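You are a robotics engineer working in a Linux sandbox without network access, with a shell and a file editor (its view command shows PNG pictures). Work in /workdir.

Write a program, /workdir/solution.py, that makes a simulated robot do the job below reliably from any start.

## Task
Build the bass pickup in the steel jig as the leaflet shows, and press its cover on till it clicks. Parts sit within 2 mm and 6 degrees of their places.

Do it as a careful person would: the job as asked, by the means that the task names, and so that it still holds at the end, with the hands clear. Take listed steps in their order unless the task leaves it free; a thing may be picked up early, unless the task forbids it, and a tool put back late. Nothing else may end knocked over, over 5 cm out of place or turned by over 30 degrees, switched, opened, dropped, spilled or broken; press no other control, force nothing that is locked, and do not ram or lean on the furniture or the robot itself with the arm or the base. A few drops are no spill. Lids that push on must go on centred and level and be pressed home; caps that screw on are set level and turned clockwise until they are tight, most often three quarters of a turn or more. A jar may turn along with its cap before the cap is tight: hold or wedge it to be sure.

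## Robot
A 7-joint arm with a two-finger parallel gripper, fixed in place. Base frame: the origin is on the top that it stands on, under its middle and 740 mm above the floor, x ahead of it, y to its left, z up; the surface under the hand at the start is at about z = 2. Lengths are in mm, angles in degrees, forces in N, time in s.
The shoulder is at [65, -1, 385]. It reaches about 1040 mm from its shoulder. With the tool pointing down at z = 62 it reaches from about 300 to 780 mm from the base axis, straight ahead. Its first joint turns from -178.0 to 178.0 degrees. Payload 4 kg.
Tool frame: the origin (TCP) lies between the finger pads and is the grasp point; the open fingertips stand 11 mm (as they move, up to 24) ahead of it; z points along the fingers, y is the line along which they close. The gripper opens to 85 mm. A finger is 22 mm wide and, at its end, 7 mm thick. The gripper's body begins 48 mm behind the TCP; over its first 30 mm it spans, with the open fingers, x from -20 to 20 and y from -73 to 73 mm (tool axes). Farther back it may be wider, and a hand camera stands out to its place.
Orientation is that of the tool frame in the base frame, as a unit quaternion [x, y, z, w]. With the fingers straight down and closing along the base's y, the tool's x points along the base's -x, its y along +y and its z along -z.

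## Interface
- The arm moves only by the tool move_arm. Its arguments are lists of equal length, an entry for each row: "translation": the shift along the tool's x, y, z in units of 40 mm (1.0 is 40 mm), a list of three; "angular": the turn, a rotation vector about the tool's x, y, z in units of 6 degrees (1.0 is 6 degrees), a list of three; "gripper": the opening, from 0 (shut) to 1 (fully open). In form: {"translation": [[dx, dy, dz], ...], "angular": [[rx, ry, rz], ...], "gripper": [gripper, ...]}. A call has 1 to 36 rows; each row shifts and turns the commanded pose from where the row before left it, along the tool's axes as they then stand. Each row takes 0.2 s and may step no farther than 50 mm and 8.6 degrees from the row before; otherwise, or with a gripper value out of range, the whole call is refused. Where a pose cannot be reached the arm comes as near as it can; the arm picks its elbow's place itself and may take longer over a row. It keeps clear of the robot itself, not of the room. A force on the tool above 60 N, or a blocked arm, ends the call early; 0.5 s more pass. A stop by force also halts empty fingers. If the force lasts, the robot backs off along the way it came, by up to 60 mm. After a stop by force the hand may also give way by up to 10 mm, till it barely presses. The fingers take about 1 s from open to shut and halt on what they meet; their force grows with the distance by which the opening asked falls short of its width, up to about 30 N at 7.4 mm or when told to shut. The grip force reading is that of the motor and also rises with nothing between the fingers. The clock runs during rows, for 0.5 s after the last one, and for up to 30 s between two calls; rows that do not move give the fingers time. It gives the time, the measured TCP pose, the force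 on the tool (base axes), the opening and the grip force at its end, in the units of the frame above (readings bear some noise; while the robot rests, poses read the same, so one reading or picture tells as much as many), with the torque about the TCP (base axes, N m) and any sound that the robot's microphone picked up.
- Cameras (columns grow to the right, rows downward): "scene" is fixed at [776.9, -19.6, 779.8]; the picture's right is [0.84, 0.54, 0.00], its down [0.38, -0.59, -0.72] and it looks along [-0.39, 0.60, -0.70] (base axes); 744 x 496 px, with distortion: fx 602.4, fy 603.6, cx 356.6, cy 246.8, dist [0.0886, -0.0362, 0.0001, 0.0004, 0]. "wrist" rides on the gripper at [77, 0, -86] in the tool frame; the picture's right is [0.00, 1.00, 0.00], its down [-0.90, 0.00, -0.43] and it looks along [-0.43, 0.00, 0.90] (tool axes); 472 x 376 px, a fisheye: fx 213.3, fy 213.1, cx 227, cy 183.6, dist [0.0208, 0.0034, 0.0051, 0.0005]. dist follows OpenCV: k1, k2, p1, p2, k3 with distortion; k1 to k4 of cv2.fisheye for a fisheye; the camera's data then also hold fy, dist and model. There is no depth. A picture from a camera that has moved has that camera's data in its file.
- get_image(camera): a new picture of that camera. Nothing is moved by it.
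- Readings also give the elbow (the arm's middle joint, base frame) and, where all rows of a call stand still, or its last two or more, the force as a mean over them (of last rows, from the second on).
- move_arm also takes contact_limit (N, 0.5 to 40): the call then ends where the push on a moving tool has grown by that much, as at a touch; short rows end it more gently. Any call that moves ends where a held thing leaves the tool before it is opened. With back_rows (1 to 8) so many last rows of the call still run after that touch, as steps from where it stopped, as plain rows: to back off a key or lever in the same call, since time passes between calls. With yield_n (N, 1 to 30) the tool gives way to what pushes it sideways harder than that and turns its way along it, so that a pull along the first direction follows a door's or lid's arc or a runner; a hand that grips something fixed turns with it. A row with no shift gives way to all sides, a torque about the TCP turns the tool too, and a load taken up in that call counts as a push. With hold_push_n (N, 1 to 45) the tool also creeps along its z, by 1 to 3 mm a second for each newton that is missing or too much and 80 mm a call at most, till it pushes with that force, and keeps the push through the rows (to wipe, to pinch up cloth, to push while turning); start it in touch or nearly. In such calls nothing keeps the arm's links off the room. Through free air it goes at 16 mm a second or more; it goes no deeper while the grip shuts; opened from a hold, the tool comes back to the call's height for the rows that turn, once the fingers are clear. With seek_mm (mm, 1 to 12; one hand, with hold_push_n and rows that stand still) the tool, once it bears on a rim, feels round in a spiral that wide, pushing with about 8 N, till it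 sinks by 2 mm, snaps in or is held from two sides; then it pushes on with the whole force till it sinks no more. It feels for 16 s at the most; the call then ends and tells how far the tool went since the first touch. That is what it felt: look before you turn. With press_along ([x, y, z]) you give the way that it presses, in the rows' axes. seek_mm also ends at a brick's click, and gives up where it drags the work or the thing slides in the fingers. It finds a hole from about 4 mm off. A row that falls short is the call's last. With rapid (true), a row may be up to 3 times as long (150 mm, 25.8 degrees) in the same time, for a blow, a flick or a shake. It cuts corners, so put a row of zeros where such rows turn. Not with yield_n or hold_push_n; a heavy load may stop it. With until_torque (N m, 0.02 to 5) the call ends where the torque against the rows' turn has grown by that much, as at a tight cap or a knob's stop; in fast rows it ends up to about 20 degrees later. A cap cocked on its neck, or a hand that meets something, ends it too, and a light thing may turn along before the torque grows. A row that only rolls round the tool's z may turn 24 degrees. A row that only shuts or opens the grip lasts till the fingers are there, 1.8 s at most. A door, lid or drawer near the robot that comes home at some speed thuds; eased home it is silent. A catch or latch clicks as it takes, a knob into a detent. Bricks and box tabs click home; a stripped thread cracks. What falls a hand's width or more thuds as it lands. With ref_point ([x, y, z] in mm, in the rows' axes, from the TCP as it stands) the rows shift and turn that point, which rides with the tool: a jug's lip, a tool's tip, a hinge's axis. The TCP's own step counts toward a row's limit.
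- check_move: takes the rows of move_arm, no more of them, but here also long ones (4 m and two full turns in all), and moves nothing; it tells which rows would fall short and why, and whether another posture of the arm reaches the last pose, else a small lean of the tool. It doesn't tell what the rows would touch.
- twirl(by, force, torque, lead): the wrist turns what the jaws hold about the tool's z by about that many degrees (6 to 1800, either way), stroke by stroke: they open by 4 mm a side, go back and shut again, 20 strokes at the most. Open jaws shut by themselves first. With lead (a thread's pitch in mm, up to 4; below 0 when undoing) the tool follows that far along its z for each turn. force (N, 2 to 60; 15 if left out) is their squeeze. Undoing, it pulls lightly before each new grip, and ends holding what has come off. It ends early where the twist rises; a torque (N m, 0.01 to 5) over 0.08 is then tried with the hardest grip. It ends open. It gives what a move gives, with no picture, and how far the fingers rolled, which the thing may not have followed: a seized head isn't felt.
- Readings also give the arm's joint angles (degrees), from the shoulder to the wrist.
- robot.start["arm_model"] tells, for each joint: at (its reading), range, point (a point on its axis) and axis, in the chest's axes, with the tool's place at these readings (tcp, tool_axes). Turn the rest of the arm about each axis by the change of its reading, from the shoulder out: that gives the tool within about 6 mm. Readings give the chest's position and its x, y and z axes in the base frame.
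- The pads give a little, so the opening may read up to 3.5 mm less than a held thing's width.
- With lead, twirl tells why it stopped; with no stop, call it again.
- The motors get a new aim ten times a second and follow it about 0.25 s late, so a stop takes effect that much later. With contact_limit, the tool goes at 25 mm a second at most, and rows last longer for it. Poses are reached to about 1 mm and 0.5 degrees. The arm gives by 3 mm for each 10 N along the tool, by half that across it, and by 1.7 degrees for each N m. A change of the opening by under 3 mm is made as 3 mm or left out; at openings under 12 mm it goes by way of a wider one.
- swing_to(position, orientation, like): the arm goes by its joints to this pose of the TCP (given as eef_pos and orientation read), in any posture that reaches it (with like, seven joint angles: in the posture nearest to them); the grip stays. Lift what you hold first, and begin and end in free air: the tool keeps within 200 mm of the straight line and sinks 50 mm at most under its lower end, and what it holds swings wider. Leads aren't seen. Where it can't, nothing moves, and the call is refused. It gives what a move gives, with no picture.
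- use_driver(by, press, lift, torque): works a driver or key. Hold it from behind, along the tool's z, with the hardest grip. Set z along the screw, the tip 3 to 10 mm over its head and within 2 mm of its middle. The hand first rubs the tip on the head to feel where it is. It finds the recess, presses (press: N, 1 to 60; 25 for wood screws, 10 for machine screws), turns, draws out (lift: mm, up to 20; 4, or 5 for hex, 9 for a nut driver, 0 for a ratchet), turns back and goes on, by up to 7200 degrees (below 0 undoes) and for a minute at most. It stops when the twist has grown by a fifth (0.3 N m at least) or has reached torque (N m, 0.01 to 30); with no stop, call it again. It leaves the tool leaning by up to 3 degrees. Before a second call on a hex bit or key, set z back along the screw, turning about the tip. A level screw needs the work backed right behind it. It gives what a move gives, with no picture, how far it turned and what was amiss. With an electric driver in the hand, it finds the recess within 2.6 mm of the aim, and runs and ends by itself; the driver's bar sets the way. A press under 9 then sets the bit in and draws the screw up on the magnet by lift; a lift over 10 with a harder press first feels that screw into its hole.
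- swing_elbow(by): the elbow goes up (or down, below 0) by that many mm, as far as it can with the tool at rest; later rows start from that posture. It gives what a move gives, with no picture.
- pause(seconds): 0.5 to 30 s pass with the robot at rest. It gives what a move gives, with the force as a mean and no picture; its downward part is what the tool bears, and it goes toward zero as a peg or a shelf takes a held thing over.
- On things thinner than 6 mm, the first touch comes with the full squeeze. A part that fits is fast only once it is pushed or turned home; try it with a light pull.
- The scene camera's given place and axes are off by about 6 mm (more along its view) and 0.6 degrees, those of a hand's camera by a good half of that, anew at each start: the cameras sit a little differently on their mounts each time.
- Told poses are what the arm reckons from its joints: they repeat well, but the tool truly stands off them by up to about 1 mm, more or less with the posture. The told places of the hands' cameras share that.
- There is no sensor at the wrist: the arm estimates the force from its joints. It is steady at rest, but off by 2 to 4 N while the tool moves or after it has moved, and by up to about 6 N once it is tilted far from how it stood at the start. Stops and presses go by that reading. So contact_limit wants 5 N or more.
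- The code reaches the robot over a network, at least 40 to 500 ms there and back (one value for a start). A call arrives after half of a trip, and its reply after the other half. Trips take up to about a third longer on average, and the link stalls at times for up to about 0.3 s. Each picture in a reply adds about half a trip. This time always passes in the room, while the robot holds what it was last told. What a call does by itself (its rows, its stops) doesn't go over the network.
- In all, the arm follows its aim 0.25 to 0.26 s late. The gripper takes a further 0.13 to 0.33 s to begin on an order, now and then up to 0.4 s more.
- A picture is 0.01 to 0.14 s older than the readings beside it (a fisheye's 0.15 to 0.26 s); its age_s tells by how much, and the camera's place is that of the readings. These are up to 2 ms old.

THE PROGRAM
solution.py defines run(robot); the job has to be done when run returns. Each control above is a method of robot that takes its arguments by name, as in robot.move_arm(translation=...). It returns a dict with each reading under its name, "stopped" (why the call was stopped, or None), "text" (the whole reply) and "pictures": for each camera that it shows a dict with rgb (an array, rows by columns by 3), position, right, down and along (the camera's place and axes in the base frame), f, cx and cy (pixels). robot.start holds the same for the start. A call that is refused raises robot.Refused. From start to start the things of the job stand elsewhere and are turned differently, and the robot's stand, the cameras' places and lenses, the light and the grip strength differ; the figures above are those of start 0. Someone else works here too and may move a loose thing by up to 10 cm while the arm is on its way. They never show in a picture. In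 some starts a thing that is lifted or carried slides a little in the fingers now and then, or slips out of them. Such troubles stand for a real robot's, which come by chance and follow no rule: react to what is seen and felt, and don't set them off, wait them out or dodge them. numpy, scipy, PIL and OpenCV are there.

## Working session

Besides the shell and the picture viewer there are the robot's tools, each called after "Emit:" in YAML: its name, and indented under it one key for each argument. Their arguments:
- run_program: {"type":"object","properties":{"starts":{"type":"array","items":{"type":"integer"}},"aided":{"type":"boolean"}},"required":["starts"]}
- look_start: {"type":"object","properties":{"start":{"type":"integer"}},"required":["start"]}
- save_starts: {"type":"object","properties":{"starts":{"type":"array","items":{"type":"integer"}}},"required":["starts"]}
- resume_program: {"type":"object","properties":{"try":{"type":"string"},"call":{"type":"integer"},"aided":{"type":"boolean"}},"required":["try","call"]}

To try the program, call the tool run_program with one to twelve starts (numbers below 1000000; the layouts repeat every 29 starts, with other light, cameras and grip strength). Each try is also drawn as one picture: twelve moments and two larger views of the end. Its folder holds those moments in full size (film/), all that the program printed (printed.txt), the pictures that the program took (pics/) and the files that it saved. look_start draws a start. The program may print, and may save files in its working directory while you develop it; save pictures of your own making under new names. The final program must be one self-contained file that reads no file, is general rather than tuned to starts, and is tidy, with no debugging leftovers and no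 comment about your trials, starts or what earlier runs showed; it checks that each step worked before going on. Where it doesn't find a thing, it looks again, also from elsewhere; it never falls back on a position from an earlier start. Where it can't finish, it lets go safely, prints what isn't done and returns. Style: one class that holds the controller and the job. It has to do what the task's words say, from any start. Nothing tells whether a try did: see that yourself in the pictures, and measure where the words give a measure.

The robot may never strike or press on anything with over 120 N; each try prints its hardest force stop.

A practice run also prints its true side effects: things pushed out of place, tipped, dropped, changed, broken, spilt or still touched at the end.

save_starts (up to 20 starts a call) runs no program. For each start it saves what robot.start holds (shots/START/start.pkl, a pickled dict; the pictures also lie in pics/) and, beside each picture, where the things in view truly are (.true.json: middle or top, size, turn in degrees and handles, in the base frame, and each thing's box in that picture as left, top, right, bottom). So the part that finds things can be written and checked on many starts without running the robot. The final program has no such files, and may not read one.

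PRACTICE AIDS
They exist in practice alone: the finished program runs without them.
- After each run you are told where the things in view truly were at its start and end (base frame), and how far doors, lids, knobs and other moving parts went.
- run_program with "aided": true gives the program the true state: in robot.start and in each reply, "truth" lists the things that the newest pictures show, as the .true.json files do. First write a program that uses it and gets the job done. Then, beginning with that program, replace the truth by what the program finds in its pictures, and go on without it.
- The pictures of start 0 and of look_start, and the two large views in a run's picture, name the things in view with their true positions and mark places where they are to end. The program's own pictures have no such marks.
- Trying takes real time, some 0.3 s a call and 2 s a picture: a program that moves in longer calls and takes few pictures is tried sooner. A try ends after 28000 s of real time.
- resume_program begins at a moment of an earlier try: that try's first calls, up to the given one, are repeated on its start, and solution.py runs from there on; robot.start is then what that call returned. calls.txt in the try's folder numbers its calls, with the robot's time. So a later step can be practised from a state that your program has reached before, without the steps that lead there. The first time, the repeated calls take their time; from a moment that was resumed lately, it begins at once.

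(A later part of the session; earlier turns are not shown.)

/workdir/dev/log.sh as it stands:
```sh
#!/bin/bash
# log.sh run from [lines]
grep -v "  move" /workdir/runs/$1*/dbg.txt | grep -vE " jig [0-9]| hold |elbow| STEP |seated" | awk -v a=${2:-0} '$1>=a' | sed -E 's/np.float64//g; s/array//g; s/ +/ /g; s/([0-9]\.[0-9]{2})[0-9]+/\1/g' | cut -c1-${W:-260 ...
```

Emit:
run_program:
  starts: [143,129,132,134,137,142,116,117,118,123,127,133]
  aided: true

```text
start 143: the program ran to its end; ended at 443 s after 231 calls; force stops 0; side effects: none; picture: runs/026_start143/film.png
truly, at the start (base frame, mm): pickup jig middle [429.0, 405.0, 23.0], turned 115.0 degrees; bar magnet middle [345.0, 265.0, 21.0], turned 90.0 degrees; base plate middle [294.0, 398.0, 18.0], turned -120.0 degrees; wound coil middle [527.0, 572.0, 17.0], turned 110.0 degrees; wound coil middle [448.0, 633.0, 17.0], turned -101.0 degrees; pole piece middle [276.0, 312.0, 12.0], turned 137.0 degrees; pole piece middle [513.0, 173.0, 12.0], turned -146.0 degrees; pole piece middle [551.0, 303.0, 12.0], turned -16.0 degrees; pole piece middle [471.0, 520.0, 20.0], turned -69.0 degrees; pole piece middle [432.0, 217.0, 20.0], turned -77.0 degrees; pole piece middle [426.0, 567.0, 20.0], turned -154.0 degrees; pole piece middle [387.0, 236.0, 20.0], turned -9.0 degrees; pole piece middle [548.0, 385.0, 12.0], turned -168.0 degrees; bass pickup cover middle [323.0, 546.0, 18.0], turned -149.0 degrees; wax jar middle [549.0, 55.0, 25.0], turned 90.0 degrees; pick tin middle [472.0, 55.0, 30.0], turned 90.0 degrees
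truly, at the end (base frame, mm): pickup jig middle [430.0, 405.0, 23.0], turned 115.0 degrees; base plate middle [430.0, 406.0, 34.0], turned -65.0 degrees; pole piece middle [408.0, 427.0, 38.0], turned 150.0 degrees; pole piece middle [444.0, 402.0, 38.0], turned 175.0 degrees; pole piece middle [436.0, 419.0, 38.0], turned -6.0 degrees; pole piece middle [452.0, 384.0, 38.0], turned -72.0 degrees; pole piece middle [424.0, 393.0, 38.0], turned -31.0 degrees; pole piece middle [432.0, 376.0, 38.0], turned -104.0 degrees; pole piece middle [416.0, 410.0, 38.0], turned 68.0 degrees; pole piece middle [428.0, 436.0, 38.0], turned -170.0 degrees; bass pickup cover middle [430.0, 406.0, 38.0], turned -65.0 degrees; blue job board middle [415.0, 430.0, 10.0], turned 90.0 degrees; polish bottle middle [480.0, 130.0, 52.0], turned 90.0 degrees; fret oil bottle middle [549.0, 130.0, 43.0], turned 90.0 degrees; pick tin middle [472.0, 55.0, 30.0], turned 90.0 degrees; orange duster middle [330.0, 68.0, 22.0], its own corners [[281.0, 36.0, 1.0], [255.0, 108.0, 3.0], [375.0, 38.0, 31.0], [395.0, -5.0, 1.0]], 20% lying open
The pickup is built and its cover has clicked.

start 129: the program ran to its end; ended at 447 s after 265 calls; force stops 0; side effects: none; picture: runs/026_start129/film.png
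truly, at the start (base frame, mm): pickup jig middle [348.0, 611.0, 23.0], turned -89.0 degrees; bar magnet middle [245.0, 415.0, 21.0], turned 90.0 degrees; base plate middle [258.0, 589.0, 23.0], turned -95.0 degrees; wound coil middle [449.0, 516.0, 9.0], turned -99.0 degrees; wound coil middle [419.0, 673.0, 17.0], turned -97.0 degrees; pole piece middle [356.0, 332.0, 7.0], turned 180.0 degrees; pole piece middle [182.0, 560.0, 12.0], turned 45.0 degrees; pole piece middle [203.0, 459.0, 20.0], turned -7.0 degrees; pole piece middle [176.0, 658.0, 12.0], turned 35.0 degrees; pole piece middle [215.0, 490.0, 20.0], turned 50.0 degrees; pole piece middle [287.0, 471.0, 20.0], turned -35.0 degrees; pole piece middle [186.0, 355.0, 12.0], turned -81.0 degrees; pole piece middle [329.0, 725.0, 20.0], turned 177.0 degrees; bass pickup cover middle [323.0, 781.0, 18.0], turned -166.0 degrees; fret oil bottle middle [449.0, 280.0, 43.0], turned 90.0 degrees; wax jar middle [449.0, 205.0, 25.0], turned 90.0 degrees
truly, at the end (base frame, mm): pickup jig middle [348.0, 612.0, 23.0], turned -89.0 degrees; base plate middle [349.0, 612.0, 34.0], turned -89.0 degrees; pole piece middle [338.0, 640.0, 38.0], turned -134.0 degrees; pole piece middle [339.0, 584.0, 38.0], turned -16.0 degrees; pole piece middle [338.0, 622.0, 38.0], turned -26.0 degrees; pole piece middle [360.0, 603.0, 38.0], turned 42.0 degrees; pole piece middle [338.0, 603.0, 38.0], turned 42.0 degrees; pole piece middle [360.0, 622.0, 38.0], turned -3.0 degrees; pole piece middle [360.0, 584.0, 38.0], turned -31.0 degrees; pole piece middle [359.0, 641.0, 38.0], turned 170.0 degrees; bass pickup cover middle [349.0, 612.0, 38.0], turned -89.0 degrees; blue job board middle [315.0, 580.0, 10.0], turned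 90.0 degrees; polish bottle middle [380.0, 280.0, 52.0], turned 90.0 degrees; fret oil bottle middle [449.0, 280.0, 43.0], turned 90.0 degrees; maple caddy middle [315.0, 958.0, 13.0], turned 90.0 degrees; pick tin middle [372.0, 205.0, 30.0], turned 90.0 degrees
The pickup is built and its cover has clicked.

start 132: the program ran to its end; ended at 571 s after 296 calls; force stops 0; side effects: none; picture: runs/026_start132/film.png
truly, at the start (base frame, mm): pickup jig middle [412.0, 559.0, 23.0], turned -52.0 degrees; bar magnet middle [245.0, 415.0, 21.0], turned 90.0 degrees; base plate middle [288.0, 543.0, 16.0], turned -89.0 degrees; wound coil middle [376.0, 681.0, 17.0], turned 20.0 degrees; wound coil middle [194.0, 575.0, 16.0], turned 50.0 degrees; pole piece middle [227.0, 329.0, 12.0], turned 138.0 degrees; pole piece middle [179.0, 479.0, 12.0], turned -100.0 degrees; pole piece middle [431.0, 747.0, 20.0], turned 73.0 degrees; pole piece middle [177.0, 393.0, 12.0], turned -45.0 degrees; pole piece middle [176.0, 664.0, 12.0], turned -93.0 degrees; pole piece middle [389.0, 321.0, 12.0], turned 3.0 degrees; pole piece middle [325.0, 449.0, 20.0], turned -86.0 degrees; pole piece middle [449.0, 421.0, 12.0], turned -136.0 degrees; bass pickup cover middle [290.0, 760.0, 18.0], turned -159.0 degrees; polish bottle middle [380.0, 280.0, 52.0], turned 90.0 degrees; fret oil bottle middle [449.0, 280.0, 43.0], turned 90.0 degrees
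truly, at the end (base frame, mm): pickup jig middle [412.0, 559.0, 23.0], turned -52.0 degrees; base plate middle [413.0, 560.0, 34.0], turned -52.0 degrees; pole piece middle [399.0, 561.0, 38.0], turned -120.0 degrees; pole piece middle [427.0, 559.0, 38.0], turned -39.0 degrees; pole piece middle [404.0, 589.0, 38.0], turned 113.0 degrees; pole piece middle [439.0, 544.0, 38.0], turned -62.0 degrees; pole piece middle [422.0, 531.0, 38.0], turned -110.0 degrees; pole piece middle [387.0, 576.0, 38.0], turned -15.0 degrees; pole piece middle [415.0, 574.0, 38.0], turned -5.0 degrees; pole piece middle [410.0, 546.0, 38.0], turned -132.0 degrees; bass pickup cover middle [413.0, 560.0, 38.0], turned -53.0 degrees; blue job board middle [315.0, 580.0, 10.0], turned 90.0 degrees; polish bottle middle [380.0, 280.0, 52.0], turned 90.0 degrees; fret oil bottle middle [449.0, 280.0, 43.0], turned 90.0 degrees; pick tin middle [372.0, 205.0, 30.0], turned 90.0 degrees; wax jar middle [449.0, 205.0, 25.0], turned 90.0 degrees
Setback: the cover would not go in.
The pickup is built and its cover has clicked.

start 134: the program ran to its end; ended at 448 s after 255 calls; force stops 0; side effects: none; picture: runs/026_start134/film.png
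truly, at the start (base frame, mm): pickup jig middle [395.0, 530.0, 23.0], turned 90.0 degrees; bar magnet middle [295.0, 365.0, 21.0], turned 90.0 degrees; base plate middle [260.0, 486.0, 22.0], turned -88.0 degrees; wound coil middle [504.0, 728.0, 14.0], turned -151.0 degrees; wound coil middle [395.0, 695.0, 17.0], turned 90.0 degrees; pole piece middle [495.0, 321.0, 7.0], turned 90.0 degrees; pole piece middle [328.0, 272.0, 12.0], turned 10.0 degrees; pole piece middle [299.0, 631.0, 20.0], turned -147.0 degrees; pole piece middle [466.0, 550.0, 20.0], turned 55.0 degrees; pole piece middle [333.0, 600.0, 20.0], turned -17.0 degrees; pole piece middle [329.0, 346.0, 20.0], turned -174.0 degrees; pole piece middle [371.0, 403.0, 20.0], turned 89.0 degrees; pole piece middle [504.0, 525.0, 12.0], turned 3.0 degrees; bass pickup cover middle [315.0, 695.0, 18.0], turned 90.0 degrees; orange duster middle [280.0, 168.0, 22.0], its own corners [[231.0, 136.0, 1.0], [205.0, 208.0, 3.0], [325.0, 138.0, 31.0], [345.0, 95.0, 1.0]], 20% lying open; blue job board middle [365.0, 530.0, 10.0], turned 90.0 degrees
truly, at the end (base frame, mm): pickup jig middle [395.0, 530.0, 23.0], turned 90.0 degrees; base plate middle [395.0, 530.0, 34.0], turned 90.0 degrees; pole piece middle [406.0, 502.0, 38.0], turned 30.0 degrees; pole piece middle [385.0, 503.0, 38.0], turned 27.0 degrees; pole piece middle [407.0, 540.0, 38.0], turned -172.0 degrees; pole piece middle [384.0, 540.0, 38.0], turned 83.0 degrees; pole piece middle [384.0, 559.0, 38.0], turned -47.0 degrees; pole piece middle [406.0, 521.0, 38.0], turned -144.0 degrees; pole piece middle [385.0, 521.0, 38.0], turned 127.0 degrees; pole piece middle [407.0, 559.0, 38.0], turned -30.0 degrees; bass pickup cover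 middle [395.0, 530.0, 38.0], turned 90.0 degrees; blue job board middle [365.0, 530.0, 10.0], turned 90.0 degrees; polish bottle middle [430.0, 230.0, 52.0], turned 90.0 degrees; fret oil bottle middle [499.0, 230.0, 43.0], turned 90.0 degrees; pick tin middle [422.0, 155.0, 30.0], turned 90.0 degrees; orange duster middle [280.0, 168.0, 22.0], its own corners [[231.0, 136.0, 1.0], [205.0, 208.0, 3.0], [325.0, 138.0, 31.0], [345.0, 95.0, 1.0]], 20% lying open
The pickup is built and its cover has clicked.

start 137: the program ran to its end; ended at 440 s after 249 calls; force stops 0; side effects: none; picture: runs/026_start137/film.png
truly, at the start (base frame, mm): pickup jig middle [345.0, 580.0, 23.0], turned 90.0 degrees; bar magnet middle [245.0, 415.0, 21.0], turned 90.0 degrees; base plate middle [233.0, 580.0, 24.0], turned 90.0 degrees; wound coil middle [442.0, 667.0, 15.0], turned 175.0 degrees; wound coil middle [375.0, 805.0, 17.0], turned 178.0 degrees; pole piece middle [248.0, 349.0, 20.0], turned 179.0 degrees; pole piece middle [295.0, 427.0, 20.0], turned -120.0 degrees; pole piece middle [180.0, 555.0, 12.0], turned 53.0 degrees; pole piece middle [354.0, 473.0, 20.0], turned -112.0 degrees; pole piece middle [420.0, 607.0, 20.0], turned 106.0 degrees; pole piece middle [443.0, 366.0, 12.0], turned -51.0 degrees; pole piece middle [320.0, 461.0, 20.0], turned 37.0 degrees; pole piece middle [269.0, 674.0, 20.0], turned 115.0 degrees; bass pickup cover middle [254.0, 785.0, 18.0], turned 76.0 degrees; leaflet middle [-102.0, 571.0, 133.0], turned 92.0 degrees
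truly, at the end (base frame, mm): pickup jig middle [345.0, 580.0, 23.0], turned 90.0 degrees; base plate middle [346.0, 580.0, 34.0], turned 90.0 degrees; pole piece middle [356.0, 609.0, 38.0], turned 133.0 degrees; pole piece middle [335.0, 590.0, 38.0], turned -72.0 degrees; pole piece middle [356.0, 590.0, 38.0], turned 77.0 degrees; pole piece middle [356.0, 571.0, 38.0], turned -71.0 degrees; pole piece middle [335.0, 552.0, 38.0], turned 139.0 degrees; pole piece middle [334.0, 571.0, 38.0], turned -5.0 degrees; pole piece middle [356.0, 552.0, 38.0], turned 50.0 degrees; pole piece middle [335.0, 609.0, 38.0], turned 106.0 degrees; bass pickup cover middle [346.0, 580.0, 38.0], turned 90.0 degrees; blue job board middle [315.0, 580.0, 10.0], turned 90.0 degrees; polish bottle middle [380.0, 280.0, 52.0], turned 90.0 degrees; fret oil bottle middle [449.0, 280.0, 43.0], turned 90.0 degrees; pick tin middle [372.0, 205.0, 30.0], turned 90.0 degrees; maple caddy middle [315.0, 958.0, 13.0], turned 90.0 degrees
The pickup is built and its cover has clicked.

start 142: the program ran to its end; ended at 536 s after 300 calls; force stops 0; side effects: none; picture: runs/026_start142/film.png
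truly, at the start (base frame, mm): pickup jig middle [430.0, 502.0, 23.0], turned -102.0 degrees; bar magnet middle [295.0, 365.0, 21.0], turned 90.0 degrees; base plate middle [283.0, 530.0, 24.0], turned 90.0 degrees; wound coil middle [489.0, 693.0, 15.0], turned -134.0 degrees; wound coil middle [367.0, 720.0, 17.0], turned 152.0 degrees; pole piece middle [348.0, 458.0, 20.0], turned -92.0 degrees; pole piece middle [341.0, 403.0, 20.0], turned 53.0 degrees; pole piece middle [333.0, 604.0, 20.0], turned 122.0 degrees; pole piece middle [253.0, 357.0, 20.0], turned -13.0 degrees; pole piece middle [479.0, 317.0, 20.0], turned 69.0 degrees; pole piece middle [230.0, 569.0, 12.0], turned -136.0 degrees; pole piece middle [346.0, 283.0, 12.0], turned -67.0 degrees; pole piece middle [373.0, 337.0, 20.0], turned -82.0 degrees; bass pickup cover middle [260.0, 723.0, 18.0], turned 141.0 degrees; polish bottle middle [430.0, 230.0, 52.0], turned 90.0 degrees; blue job board middle [365.0, 530.0, 10.0], turned 90.0 degrees
truly, at the end (base frame, mm): pickup jig middle [430.0, 502.0, 23.0], turned -102.0 degrees; base plate middle [430.0, 502.0, 34.0], turned 78.0 degrees; pole piece middle [418.0, 495.0, 38.0], turned -84.0 degrees; pole piece middle [414.0, 477.0, 38.0], turned 17.0 degrees; pole piece middle [422.0, 514.0, 38.0], turned 137.0 degrees; pole piece middle [439.0, 491.0, 38.0], turned -14.0 degrees; pole piece middle [435.0, 473.0, 38.0], turned 76.0 degrees; pole piece middle [447.0, 528.0, 38.0], turned -133.0 degrees; pole piece middle [443.0, 510.0, 38.0], turned -40.0 degrees; pole piece middle [426.0, 533.0, 38.0], turned -44.0 degrees; bass pickup cover middle [430.0, 502.0, 38.0], turned 79.0 degrees; blue job board middle [365.0, 530.0, 10.0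], turned 90.0 degrees; polish bottle middle [430.0, 230.0, 52.0], turned 90.0 degrees; fret oil bottle middle [499.0, 230.0, 43.0], turned 90.0 degrees; pick tin middle [422.0, 155.0, 30.0], turned 90.0 degrees; wax jar middle [499.0, 155.0, 25.0], turned 90.0 degrees
Setback: stopped in row 5: the held thing left the tool; the commanded pose is now the measured one.
The pickup is built and its cover has clicked.

start 116: the program ran to its end; ended at 433 s after 246 calls; force stops 0; side effects: none; picture: runs/026_start116/film.png
truly, at the start (base frame, mm): pickup jig middle [365.0, 486.0, 23.0], turned 146.0 degrees; bar magnet middle [245.0, 315.0, 21.0], turned 90.0 degrees; base plate middle [233.0, 480.0, 24.0], turned 90.0 degrees; wound coil middle [436.0, 701.0, 16.0], turned 17.0 degrees; wound coil middle [323.0, 625.0, 17.0], turned 89.0 degrees; pole piece middle [305.0, 340.0, 20.0], turned 25.0 degrees; pole piece middle [182.0, 336.0, 12.0], turned 28.0 degrees; pole piece middle [334.0, 381.0, 20.0], turned -100.0 degrees; pole piece middle [455.0, 323.0, 12.0], turned -50.0 degrees; pole piece middle [232.0, 389.0, 20.0], turned 140.0 degrees; pole piece middle [206.0, 226.0, 7.0], turned -178.0 degrees; pole piece middle [176.0, 522.0, 12.0], turned 165.0 degrees; pole piece middle [454.0, 251.0, 12.0], turned 80.0 degrees; bass pickup cover middle [175.0, 644.0, 15.0], turned -57.0 degrees; leaflet middle [-132.0, 584.0, 133.0], turned 109.0 degrees; blue job board middle [315.0, 480.0, 10.0], turned 90.0 degrees
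truly, at the end (base frame, mm): pickup jig middle [365.0, 486.0, 23.0], turned 146.0 degrees; base plate middle [365.0, 487.0, 34.0], turned 146.0 degrees; pole piece middle [368.0, 473.0, 38.0], turned 94.0 degrees; pole piece middle [348.0, 512.0, 38.0], turned 16.0 degrees; pole piece middle [383.0, 462.0, 38.0], turned 157.0 degrees; pole piece middle [364.0, 501.0, 38.0], turned -60.0 degrees; pole piece middle [352.0, 483.0, 38.0], turned -144.0 degrees; pole piece middle [395.0, 480.0, 38.0], turned -131.0 degrees; pole piece middle [336.0, 494.0, 38.0], turned 158.0 degrees; pole piece middle [379.0, 491.0, 38.0], turned 42.0 degrees; bass pickup cover middle [365.0, 487.0, 38.0], turned -33.0 degrees; blue job board middle [315.0, 480.0, 10.0], turned 90.0 degrees; polish bottle middle [380.0, 180.0, 52.0], turned 90.0 degrees; fret oil bottle middle [449.0, 180.0, 43.0], turned 90.0 degrees; pick tin middle [372.0, 105.0, 30.0], turned 90.0 degrees; maple caddy middle [315.0, 858.0, 13.0], turned 90.0 degrees
The pickup is built and its cover has clicked.

start 117: the program ran to its end; ended at 471 s after 277 calls; force stops 0; side effects: none; picture: runs/026_start117/film.png
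truly, at the start (base frame, mm): pickup jig middle [345.0, 480.0, 23.0], turned 90.0 degrees; bar magnet middle [245.0, 315.0, 21.0], turned 90.0 degrees; base plate middle [233.0, 480.0, 24.0], turned 90.0 degrees; wound coil middle [438.0, 659.0, 16.0], turned 46.0 degrees; wound coil middle [443.0, 438.0, 14.0], turned 68.0 degrees; pole piece middle [254.0, 385.0, 20.0], turned -66.0 degrees; pole piece middle [455.0, 281.0, 12.0], turned 13.0 degrees; pole piece middle [445.0, 317.0, 7.0], turned 90.0 degrees; pole piece middle [292.0, 330.0, 20.0], turned -1.0 degrees; pole piece middle [314.0, 599.0, 20.0], turned -79.0 degrees; pole piece middle [300.0, 626.0, 20.0], turned -150.0 degrees; pole piece middle [392.0, 284.0, 20.0], turned -9.0 degrees; bass pickup cover middle [193.0, 614.0, 17.0], turned 139.0 degrees; leaflet middle [-113.0, 578.0, 133.0], turned 85.0 degrees; blue job board middle [315.0, 480.0, 10.0], turned 90.0 degrees
truly, at the end (base frame, mm): pickup jig middle [345.0, 480.0, 23.0], turned 90.0 degrees; base plate middle [345.0, 481.0, 34.0], turned 90.0 degrees; pole piece middle [357.0, 471.0, 38.0], turned -36.0 degrees; pole piece middle [357.0, 490.0, 38.0], turned 75.0 degrees; pole piece middle [334.0, 510.0, 38.0], turned -17.0 degrees; pole piece middle [357.0, 453.0, 38.0], turned 17.0 degrees; pole piece middle [356.0, 510.0, 38.0], turned -62.0 degrees; pole piece middle [335.0, 452.0, 38.0], turned 150.0 degrees; pole piece middle [335.0, 471.0, 38.0], turned 69.0 degrees; pole piece middle [335.0, 490.0, 38.0], turned 17.0 degrees; bass pickup cover middle [345.0, 481.0, 38.0], turned 90.0 degrees; blue job board middle [315.0, 480.0, 10.0], turned 90.0 degrees; polish bottle middle [380.0, 180.0, 52.0], turned 90.0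 degrees; fret oil bottle middle [449.0, 180.0, 43.0], turned 90.0 degrees; pick tin middle [372.0, 105.0, 30.0], turned 90.0 degrees; maple caddy middle [315.0, 858.0, 13.0], turned 90.0 degrees
Setback: the fingers missed the pole.
The pickup is built and its cover has clicked.

start 118: the program ran to its end; ended at 583 s after 262 calls; force stops 0; side effects: none; picture: runs/026_start118/film.png
truly, at the start (base frame, mm): pickup jig middle [548.0, 131.0, 23.0], turned 45.0 degrees; bar magnet middle [361.0, 85.0, 21.0], turned 45.0 degrees; base plate middle [425.0, 215.0, 21.0], turned 121.0 degrees; wound coil middle [778.0, 212.0, 14.0], turned -91.0 degrees; wound coil middle [654.0, 101.0, 15.0], turned -69.0 degrees; pole piece middle [554.0, -10.0, 12.0], turned 128.0 degrees; pole piece middle [324.0, 108.0, 20.0], turned -115.0 degrees; pole piece middle [310.0, 45.0, 20.0], turned -147.0 degrees; pole piece middle [379.0, 158.0, 20.0], turned 117.0 degrees; pole piece middle [576.0, 8.0, 12.0], turned 136.0 degrees; pole piece middle [541.0, 261.0, 20.0], turned -48.0 degrees; pole piece middle [367.0, 30.0, 20.0], turned 156.0 degrees; pole piece middle [461.0, -17.0, 20.0], turned -121.0 degrees; bass pickup cover middle [677.0, 311.0, 18.0], turned -28.0 degrees; leaflet middle [286.0, 484.0, 133.0], turned 47.0 degrees; blue job board middle [527.0, 152.0, 10.0], turned 45.0 degrees
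truly, at the end (base frame, mm): pickup jig middle [548.0, 131.0, 23.0], turned 45.0 degrees; base plate middle [548.0, 131.0, 34.0], turned 45.0 degrees; pole piece middle [561.0, 159.0, 38.0], turned 150.0 degrees; pole piece middle [550.0, 117.0, 38.0], turned -124.0 degrees; pole piece middle [548.0, 146.0, 38.0], turned -151.0 degrees; pole piece middle [534.0, 132.0, 38.0], turned 151.0 degrees; pole piece middle [576.0, 144.0, 38.0], turned 106.0 degrees; pole piece middle [563.0, 131.0, 38.0], turned -23.0 degrees; pole piece middle [521.0, 119.0, 38.0], turned -175.0 degrees; pole piece middle [536.0, 104.0, 38.0], turned -93.0 degrees; bass pickup cover middle [548.0, 131.0, 38.0], turned 45.0 degrees; blue job board middle [527.0, 152.0, 10.0], turned 45.0 degrees; polish bottle middle [361.0, -106.0, 52.0], turned 45.0 degrees; fret oil bottle middle [409.0, -155.0, 43.0], turned 45.0 degrees; pick tin middle [302.0, -153.0, 30.0], turned 45.0 degrees; orange duster middle [211.0, -44.0, 22.0], its own corners [[154.0, -32.0, 1.0], [186.0, 38.0, 3.0], [221.0, -96.0, 31.0], [205.0, -142.0, 1.0]], 20% lying open
Setback: stopped in row 15: the held thing left the tool; the commanded pose is now the measured one.
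The pickup is built and its cover has clicked.

start 123: the program ran to its end; ended at 426 s after 240 calls; force stops 0; side effects: none; picture: runs/026_start123/film.png
truly, at the start (base frame, mm): pickup jig middle [435.0, 418.0, 23.0], turned 78.0 degrees; bar magnet middle [245.0, 265.0, 21.0], turned 90.0 degrees; base plate middle [210.0, 414.0, 21.0], turned -11.0 degrees; wound coil middle [446.0, 643.0, 12.0], turned 90.0 degrees; wound coil middle [188.0, 571.0, 14.0], turned 105.0 degrees; pole piece middle [427.0, 306.0, 20.0], turned -39.0 degrees; pole piece middle [231.0, 196.0, 20.0], turned -64.0 degrees; pole piece middle [390.0, 535.0, 20.0], turned 59.0 degrees; pole piece middle [369.0, 171.0, 12.0], turned 67.0 degrees; pole piece middle [302.0, 303.0, 20.0], turned 157.0 degrees; pole piece middle [209.0, 329.0, 20.0], turned -114.0 degrees; pole piece middle [177.0, 326.0, 12.0], turned -121.0 degrees; pole piece middle [177.0, 493.0, 12.0], turned 134.0 degrees; bass pickup cover middle [326.0, 611.0, 18.0], turned 86.0 degrees; blue job board middle [315.0, 430.0, 10.0], turned 90.0 degrees; polish bottle middle [380.0, 130.0, 52.0], turned 90.0 degrees
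truly, at the end (base frame, mm): pickup jig middle [437.0, 418.0, 23.0], turned 79.0 degrees; base plate middle [439.0, 418.0, 34.0], turned 79.0 degrees; pole piece middle [452.0, 426.0, 35.0], turned 1.0 degrees; pole piece middle [423.0, 393.0, 39.0], turned 33.0 degrees; pole piece middle [455.0, 444.0, 35.0], turned 76.0 degrees; pole piece middle [435.0, 448.0, 38.0], turned 95.0 degrees; pole piece middle [431.0, 430.0, 38.0], turned -147.0 degrees; pole piece middle [444.0, 389.0, 36.0], turned -112.0 degrees; pole piece middle [427.0, 411.0, 39.0], turned -62.0 degrees; pole piece middle [448.0, 407.0, 36.0], turned 136.0 degrees; bass pickup cover middle [439.0, 418.0, 38.0], turned 78.0 degrees; blue job board middle [315.0, 430.0, 10.0], turned 90.0 degrees; fret oil bottle middle [449.0, 130.0, 43.0], turned 90.0 degrees; polish bottle middle [380.0, 130.0, 52.0], turned 90.0 degrees; wax jar middle [449.0, 55.0, 25.0], turned 90.0 degrees; pick tin middle [372.0, 55.0, 30.0], turned 90.0 degrees
The pickup is built and its cover has clicked.

start 127: the program ran to its end; ended at 464 s after 262 calls; force stops 0; side effects: none; picture: runs/026_start127/film.png
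truly, at the start (base frame, mm): pickup jig middle [466.0, 462.0, 23.0], turned -3.0 degrees; bar magnet middle [295.0, 365.0, 21.0], turned 90.0 degrees; base plate middle [246.0, 524.0, 18.0], turned 84.0 degrees; wound coil middle [478.0, 733.0, 17.0], turned 43.0 degrees; wound coil middle [395.0, 695.0, 17.0], turned 90.0 degrees; pole piece middle [456.0, 572.0, 20.0], turned -112.0 degrees; pole piece middle [427.0, 549.0, 20.0], turned -150.0 degrees; pole piece middle [339.0, 388.0, 20.0], turned -85.0 degrees; pole piece middle [500.0, 542.0, 12.0], turned 19.0 degrees; pole piece middle [234.0, 430.0, 7.0], turned 90.0 degrees; pole piece middle [235.0, 370.0, 7.0], turned -90.0 degrees; pole piece middle [334.0, 437.0, 20.0], turned 133.0 degrees; pole piece middle [451.0, 317.0, 21.0], turned 92.0 degrees; bass pickup cover middle [304.0, 629.0, 18.0], turned 4.0 degrees; polish bottle middle [430.0, 230.0, 52.0], turned 90.0 degrees; fret oil bottle middle [499.0, 230.0, 43.0], turned 90.0 degrees
truly, at the end (base frame, mm): pickup jig middle [466.0, 463.0, 23.0], turned -2.0 degrees; base plate middle [467.0, 463.0, 34.0], turned -2.0 degrees; pole piece middle [477.0, 474.0, 38.0], turned -169.0 degrees; pole piece middle [459.0, 474.0, 38.0], turned 147.0 degrees; pole piece middle [495.0, 451.0, 38.0], turned -61.0 degrees; pole piece middle [496.0, 473.0, 38.0], turned 21.0 degrees; pole piece middle [439.0, 453.0, 38.0], turned 44.0 degrees; pole piece middle [439.0, 475.0, 38.0], turned 116.0 degrees; pole piece middle [477.0, 452.0, 38.0], turned 119.0 degrees; pole piece middle [458.0, 453.0, 38.0], turned 134.0 degrees; bass pickup cover middle [467.0, 463.0, 38.0], turned -3.0 degrees; blue job board middle [365.0, 530.0, 10.0], turned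 90.0 degrees; polish bottle middle [430.0, 230.0, 52.0], turned 90.0 degrees; fret oil bottle middle [499.0, 230.0, 43.0], turned 90.0 degrees; wax jar middle [499.0, 155.0, 25.0], turned 90.0 degrees; pick tin middle [422.0, 155.0, 30.0], turned 90.0 degrees
The pickup is built and its cover has clicked.

start 133: the program ran to its end; ended at 1122 s after 593 calls; force stops 0; side effects: none; picture: runs/026_start133/film.png
truly, at the start (base frame, mm): pickup jig middle [689.0, 60.0, 23.0], turned 45.0 degrees; bar magnet middle [502.0, 14.0, 21.0], turned 45.0 degrees; base plate middle [641.0, 224.0, 18.0], turned -81.0 degrees; wound coil middle [833.0, 62.0, 14.0], turned -156.0 degrees; wound coil middle [884.0, 166.0, 17.0], turned -97.0 degrees; pole piece middle [693.0, -79.0, 7.0], turned -134.0 degrees; pole piece middle [793.0, 10.0, 12.0], turned -134.0 degrees; pole piece middle [545.0, -9.0, 20.0], turned -160.0 degrees; pole piece middle [561.0, -136.0, 20.0], turned -124.0 degrees; pole piece middle [530.0, -59.0, 20.0], turned 113.0 degrees; pole piece middle [728.0, 175.0, 20.0], turned -123.0 degrees; pole piece middle [737.0, -42.0, 12.0], turned -46.0 degrees; pole piece middle [489.0, -89.0, 7.0], turned -45.0 degrees; bass pickup cover middle [794.0, 230.0, 18.0], turned 154.0 degrees; blue job board middle [668.0, 81.0, 10.0], turned 45.0 degrees; polish bottle middle [502.0, -177.0, 52.0], turned 45.0 degrees
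truly, at the end (base frame, mm): pickup jig middle [690.0, 60.0, 23.0], turned 45.0 degrees; base plate middle [690.0, 60.0, 34.0], turned -135.0 degrees; wound coil middle [697.0, 52.0, 37.0], turned -136.0 degrees; wound coil middle [682.0, 67.0, 37.0], turned -135.0 degrees; pole piece middle [690.0, -76.0, 10.0], turned 168.0 degrees; pole piece middle [677.0, 32.0, 38.0], turned -136.0 degrees; pole piece middle [704.0, 59.0, 38.0], turned -119.0 degrees; pole piece middle [691.0, 45.0, 38.0], turned -80.0 degrees; pole piece middle [689.0, 74.0, 38.0], turned 138.0 degrees; pole piece middle [675.0, 61.0, 38.0], turned -137.0 degrees; pole piece middle [662.0, 47.0, 38.0], turned -59.0 degrees; pole piece middle [718.0, 72.0, 38.0], turned 150.0 degrees; bass pickup cover middle [794.0, 230.0, 18.0], turned 154.0 degrees; polish bottle middle [502.0, -177.0, 52.0], turned 45.0 degrees; fret oil bottle middle [551.0, -225.0, 43.0], turned 45.0 degrees; pick tin middle [443.0, -224.0, 30.0], turned 45.0 degrees
Setback: stopped in row 8: the held thing left the tool; the commanded pose is now the measured one.
Setback: stopped in row 5: the held thing left the tool; the commanded pose is now the measured one.
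Setback: the pole is not where it was.
Setback: the pole is not where it was.
Setback: the pole is not where it was.
Setback: the pole is not where it was.
Setback: the pole is not where it was.
Setback: the fingers missed the pole.
Setback: the pole is not where it was.
Setback: the pole is not where it was.
Setback: the pole is not where it was.
Setback: the pole is not where it was.
Setback: the pole is not where it was.
Not fitted: 1 x pole, 1 x cover.
```

```bash
cd /workdir; n=$(grep -n SETBACK runs/026_start133/dbg.txt | sed -n 2p | cut -d: -f1); sed -n "$((n-16)),$((n))p" runs/026_start133/dbg.txt | cut -c1-190; W=230 dev/log.sh 026_start133 $(sed -n "${n}p" runs/026_start133/dbg.txt | cut -d' ' -f1) 400 | grep -vE "seat pole|felt|on jig" | head -30; grep -v "  move" runs/026_start132/dbg.txt | awk '/STEP cover/{f=1} f' | cut -c1-120 | head -36
```

```text
203   move 11 [688.82  74.72  88.24] [-0.11  0.72 -0.25 -0.07  0.19  0.06] [  1  63 -12  61  13  55 -14] 404.1 9.1 [0.1, 0.0, 0.5]   
205  jig 0.58 [ 0.24 -0.27 -0.2   0.02 -0.02  0.05]
206   move 11 [689.14  74.6   71.  ] [-0.14 -0.2   0.4  -0.1   0.19  0.11] [  1  65 -11  61  13  54 -15] 408.8 9.1 [-1.3, 0.5, -1.7]   
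206  seat pole drop 9.1 gap 7.1 [ 0.07  0.15  7.05 -0.21 -0.06 -0.11]
207   move 1 [689.1   74.66  70.88] [ 0.1  -0.14 -0.62  0.04 -0.1   0.07] [  1  65 -11  61  13  54 -14] 410.2 15.2 [0.6, 0.3, -0.7]   
208   move 6 [689.24  74.68  89.56] [-0.04 -0.02 -0.24  0.01  0.08  0.11] [  1  63 -11  61  13  56 -14] 412.2 0.0 [-1.1, -0.6, 0.2]   
209   move 11 [689.21  74.57  65.56] [ 0.69  0.1  -5.64  0.01  0.08  0.11] [  1  65 -11  61  13  54 -14] 415.5 0.0 [-0.5, -0.1, 0.2]  stopped in row 11: the force on the tool changed by as m
209  felt -0.4 0.1
209 STEP pole 2 415.5
210   move 23 [685.25 -69.63  74.71] [-0.69  0.12 -0.35  0.16  0.25 -0.13] [ 5 58  0 93 81 27 54] 421.0 22.7 [0.6, -0.6, 1.2]   
212  sighted lying pole 0.54 [-0.37  1.09  0.19  0.    0.15  1.39]
212  grasp [ 12.09   0.   -22.3   -0.   -35.    -0.  ] 22.5 12
213   move 3 [684.5  -70.83  46.37] [ 0.81 -0.1  -0.12 -0.16  0.09 -0.04] [ 7 61  2 94 90 23 45] 424.4 22.7 [-0.5, -2.2, 0.1]   
214   move 7 [684.5  -70.83  29.87] [-0.92 -0.13 -0.37 -0.3   0.12 -0.11] [ 7 63  3 93 92 23 41] 426.6 22.7 [0.2, -2.3, -1.6]   
215   move 1 [684.59 -70.97  30.12] [-0.41 -0.09 -0.18 -0.21  0.09 -0.08] [ 7 63  3 94 92 23 41] 428.2 9.1 [0.5, -2.5, -1.0]   
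216   move 5 [684.62 -71.04  55.23] [ 0.51  0.23  0.54 -0.15  0.06 -0.05] [ 7 60  2 94 88 23 46] 429.9 0.0 [-1.6, -1.4, 1.0]  stopped in row 5: the held thing left the tool; the commande 
216 SETBACK stopped in row 5: the held thing left the tool; the commanded pose is now the measured one
216 SETBACK stopped in row 5: the held thing left the tool; the commanded pose is now the measured one
235 survey cover 794,231,19 t0 0.77; lying pole 489,-88,6 t0 0.40; lying pole 526,-65,15 t0 0.15;
247 sighted lying pole 0.66 [ 1.02 -0.36 -0.1 0. -0.02 -7.37]
247 grasp [ 12.09 0. -23.16 0. -35. -0. ] 22.5 12
251 park [590.27 -25.69 31.23] (([53.12, 14.24, -0. ]), (105.00)) 2.09
259 sighted pole 0.74 [ 0.89 -0.71 -0.01 -0.64 -1.42 -0. ]
259 grasp [ 0. 0. -26.1 -0. 0. -120. ] 22.5 8
274 sighted lying pole 0.46 [ 1.96 1.15 0.13 -0. 0.54 -6.67]
274 SETBACK the pole is not where it was
294 survey cover 794,230,19 t0 0.78; lying pole 610,-93,14 t0 0.22;
307 sighted lying pole 0.49 [-6.57 3.32 -0.54 -0.01 0.26 7.54]
307 SETBACK the pole is not where it was
326 survey cover 794,230,19 t0 0.73; lying pole 578,-120,14 t0 0.20;
338 sighted lying pole 0.45 [ 0.74 -0.43 -0.07 -0. 0.03 0.6 ]
338 SETBACK the pole is not where it was
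357 survey cover 794,230,19 t0 0.77; lying pole 484,-5,15 t0 0.16;
369 sighted lying pole 0.49 [-0.14 0.65 0.11 -0. -0. 0.08]
369 SETBACK the pole is not where it was
388 survey cover 794,230,19 t0 0.74; pole 582,-120,18 t4 0.13;
400 sighted pole 0.46 [-2.52 -3.68 -0.13 1.19 2.32 -0. ]
400 SETBACK the pole is not where it was
419 survey cover 794,230,19 t0 0.77; lying pole 637,-68,14 t0 0.16;
431 sighted lying pole 0.46 [-2.83 0.65 0.33 0.01 0.39 -2.78]
431 grasp [ 10.99 0. -22.62 0. -30. 0. ] 22.5 11
436 SETBACK the fingers missed the pole
455 survey cover 794,230,19 t0 0.77; lying pole 523,33,15 t0 0.14;
468 sighted lying pole 0.53 [-0.28 0.71 0.13 -0. -0.01 0.81]
468 SETBACK the pole is not where it was
487 survey cover 794,230,19 t0 0.81; lying pole 553,-40,14 t0 0.16;
499 sighted lying pole 0.39 [-3.13 0.68 0.22 -0. -0.06 0.98]
208 STEP cover 1 418.3
211  sighted cover 0.9 [ 0.09  0.02 -0.11 -0.08 -0.76  0.13]
211  grasp [   4.44    0.    -21.68   46.59    0.   -173.87] 61.6 33
217   elbow [ 37  67 -14  63 -21  49  98] 437.9 None
219  hold 0.72 [ 0.2  -0.11 -1.3   0.83 -1.64  0.72]
219  jig 0.88 [-0.42 -0.09 -0.04 -0.01  0.01 -0.15]
222  hold 0.72 [ 0.26  0.15 -0.5   0.76 -1.71  0.3 ]
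222  seat cover drop 0.0 gap 4.8 [ 0.07 -0.14  3.5   0.66  1.68  0.13]
225  hold 0.69 [-0.   -0.08 -0.05 -0.43  0.24 -0.07]
225  jig 0.86 [ 0.05 -0.31 -0.05 -0.01  0.01  0.12]
228  hold 0.74 [-0.27  0.07  0.16  2.12  2.42  0.77]
228  seat cover drop 0.0 gap 5.9 [ 0.17 -0.22  4.11  2.23 -2.3   0.32]
231  hold 0.7 [ 0.01 -0.12  0.29 -1.96 -1.47 -0.68]
231  jig 0.86 [ 0.17  0.12  0.04 -0.01  0.    0.  ]
234  hold 0.75 [ 0.03  0.06 -0.1  -0.09 -0.14 -0.14]
234  seat cover drop 0.0 gap 15.4 [ 0.99 -0.55 15.38 -0.06  0.04 -0.09]
237  hold 0.69 [ 0.08 -0.01 -0.13 -0.19 -0.47  0.  ]
237  jig 0.9 [ 0.03 -0.37 -0.05 -0.01  0.01  0.15]
240  hold 0.72 [-0.21 -0.03  0.29  0.38  1.96  0.09]
240  seat cover drop 0.0 gap 16.1 [-0.97 -0.62 14.46  0.55 -2.12  0.15]
243  hold 0.7 [ 0.16 -0.02 -0.16 -0.21 -1.74  0.  ]
243  jig 0.9 [-0.13 -0.05  0.01 -0.01 -0.    0.01]
246  hold 0.7 [ 0.01  0.14 -0.26  2.36  0.89  0.9 ]
246  seat cover drop 0.0 gap 4.4 [ 0.11  0.43  3.68  2.7  -0.95  0.47]
249  hold 0.7 [ 0.01 -0.15  0.22 -2.18 -0.68 -0.79]
249  jig 0.88 [ 0.15  0.39 -0.02  0.    0.01 -0.14]
252  hold 0.73 [-0.01  0.06  0.    0.02 -0.23 -0.06]
252  seat cover drop 0.0 gap 15.5 [-0.13 -1.69 15.19  0.21  0.36  0.13]
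253  park [286.86 635.52  36.89] (array([28.98, 15.  , -0.  ]), np.float64(120.60259942233222)) 0.0
257 SETBACK the cover would not go in
276  jig 0.7 [-0.04 -0.28 -0.22  0.01  0.1   0.08]
276 survey cover 285,639,17 t0 0.77;
276 STEP cover 1 523.6
279  sighted cover 0.86 [-0.14  0.1  -0.21  0.18  0.03 -0.17]
279  grasp [  0.  -0. -19.   0.  -0.   0.] 61.6 4
286  hold 0.67 [ 0.02 -0.03 -1.01 -0.33  0.66 -0.29]
```

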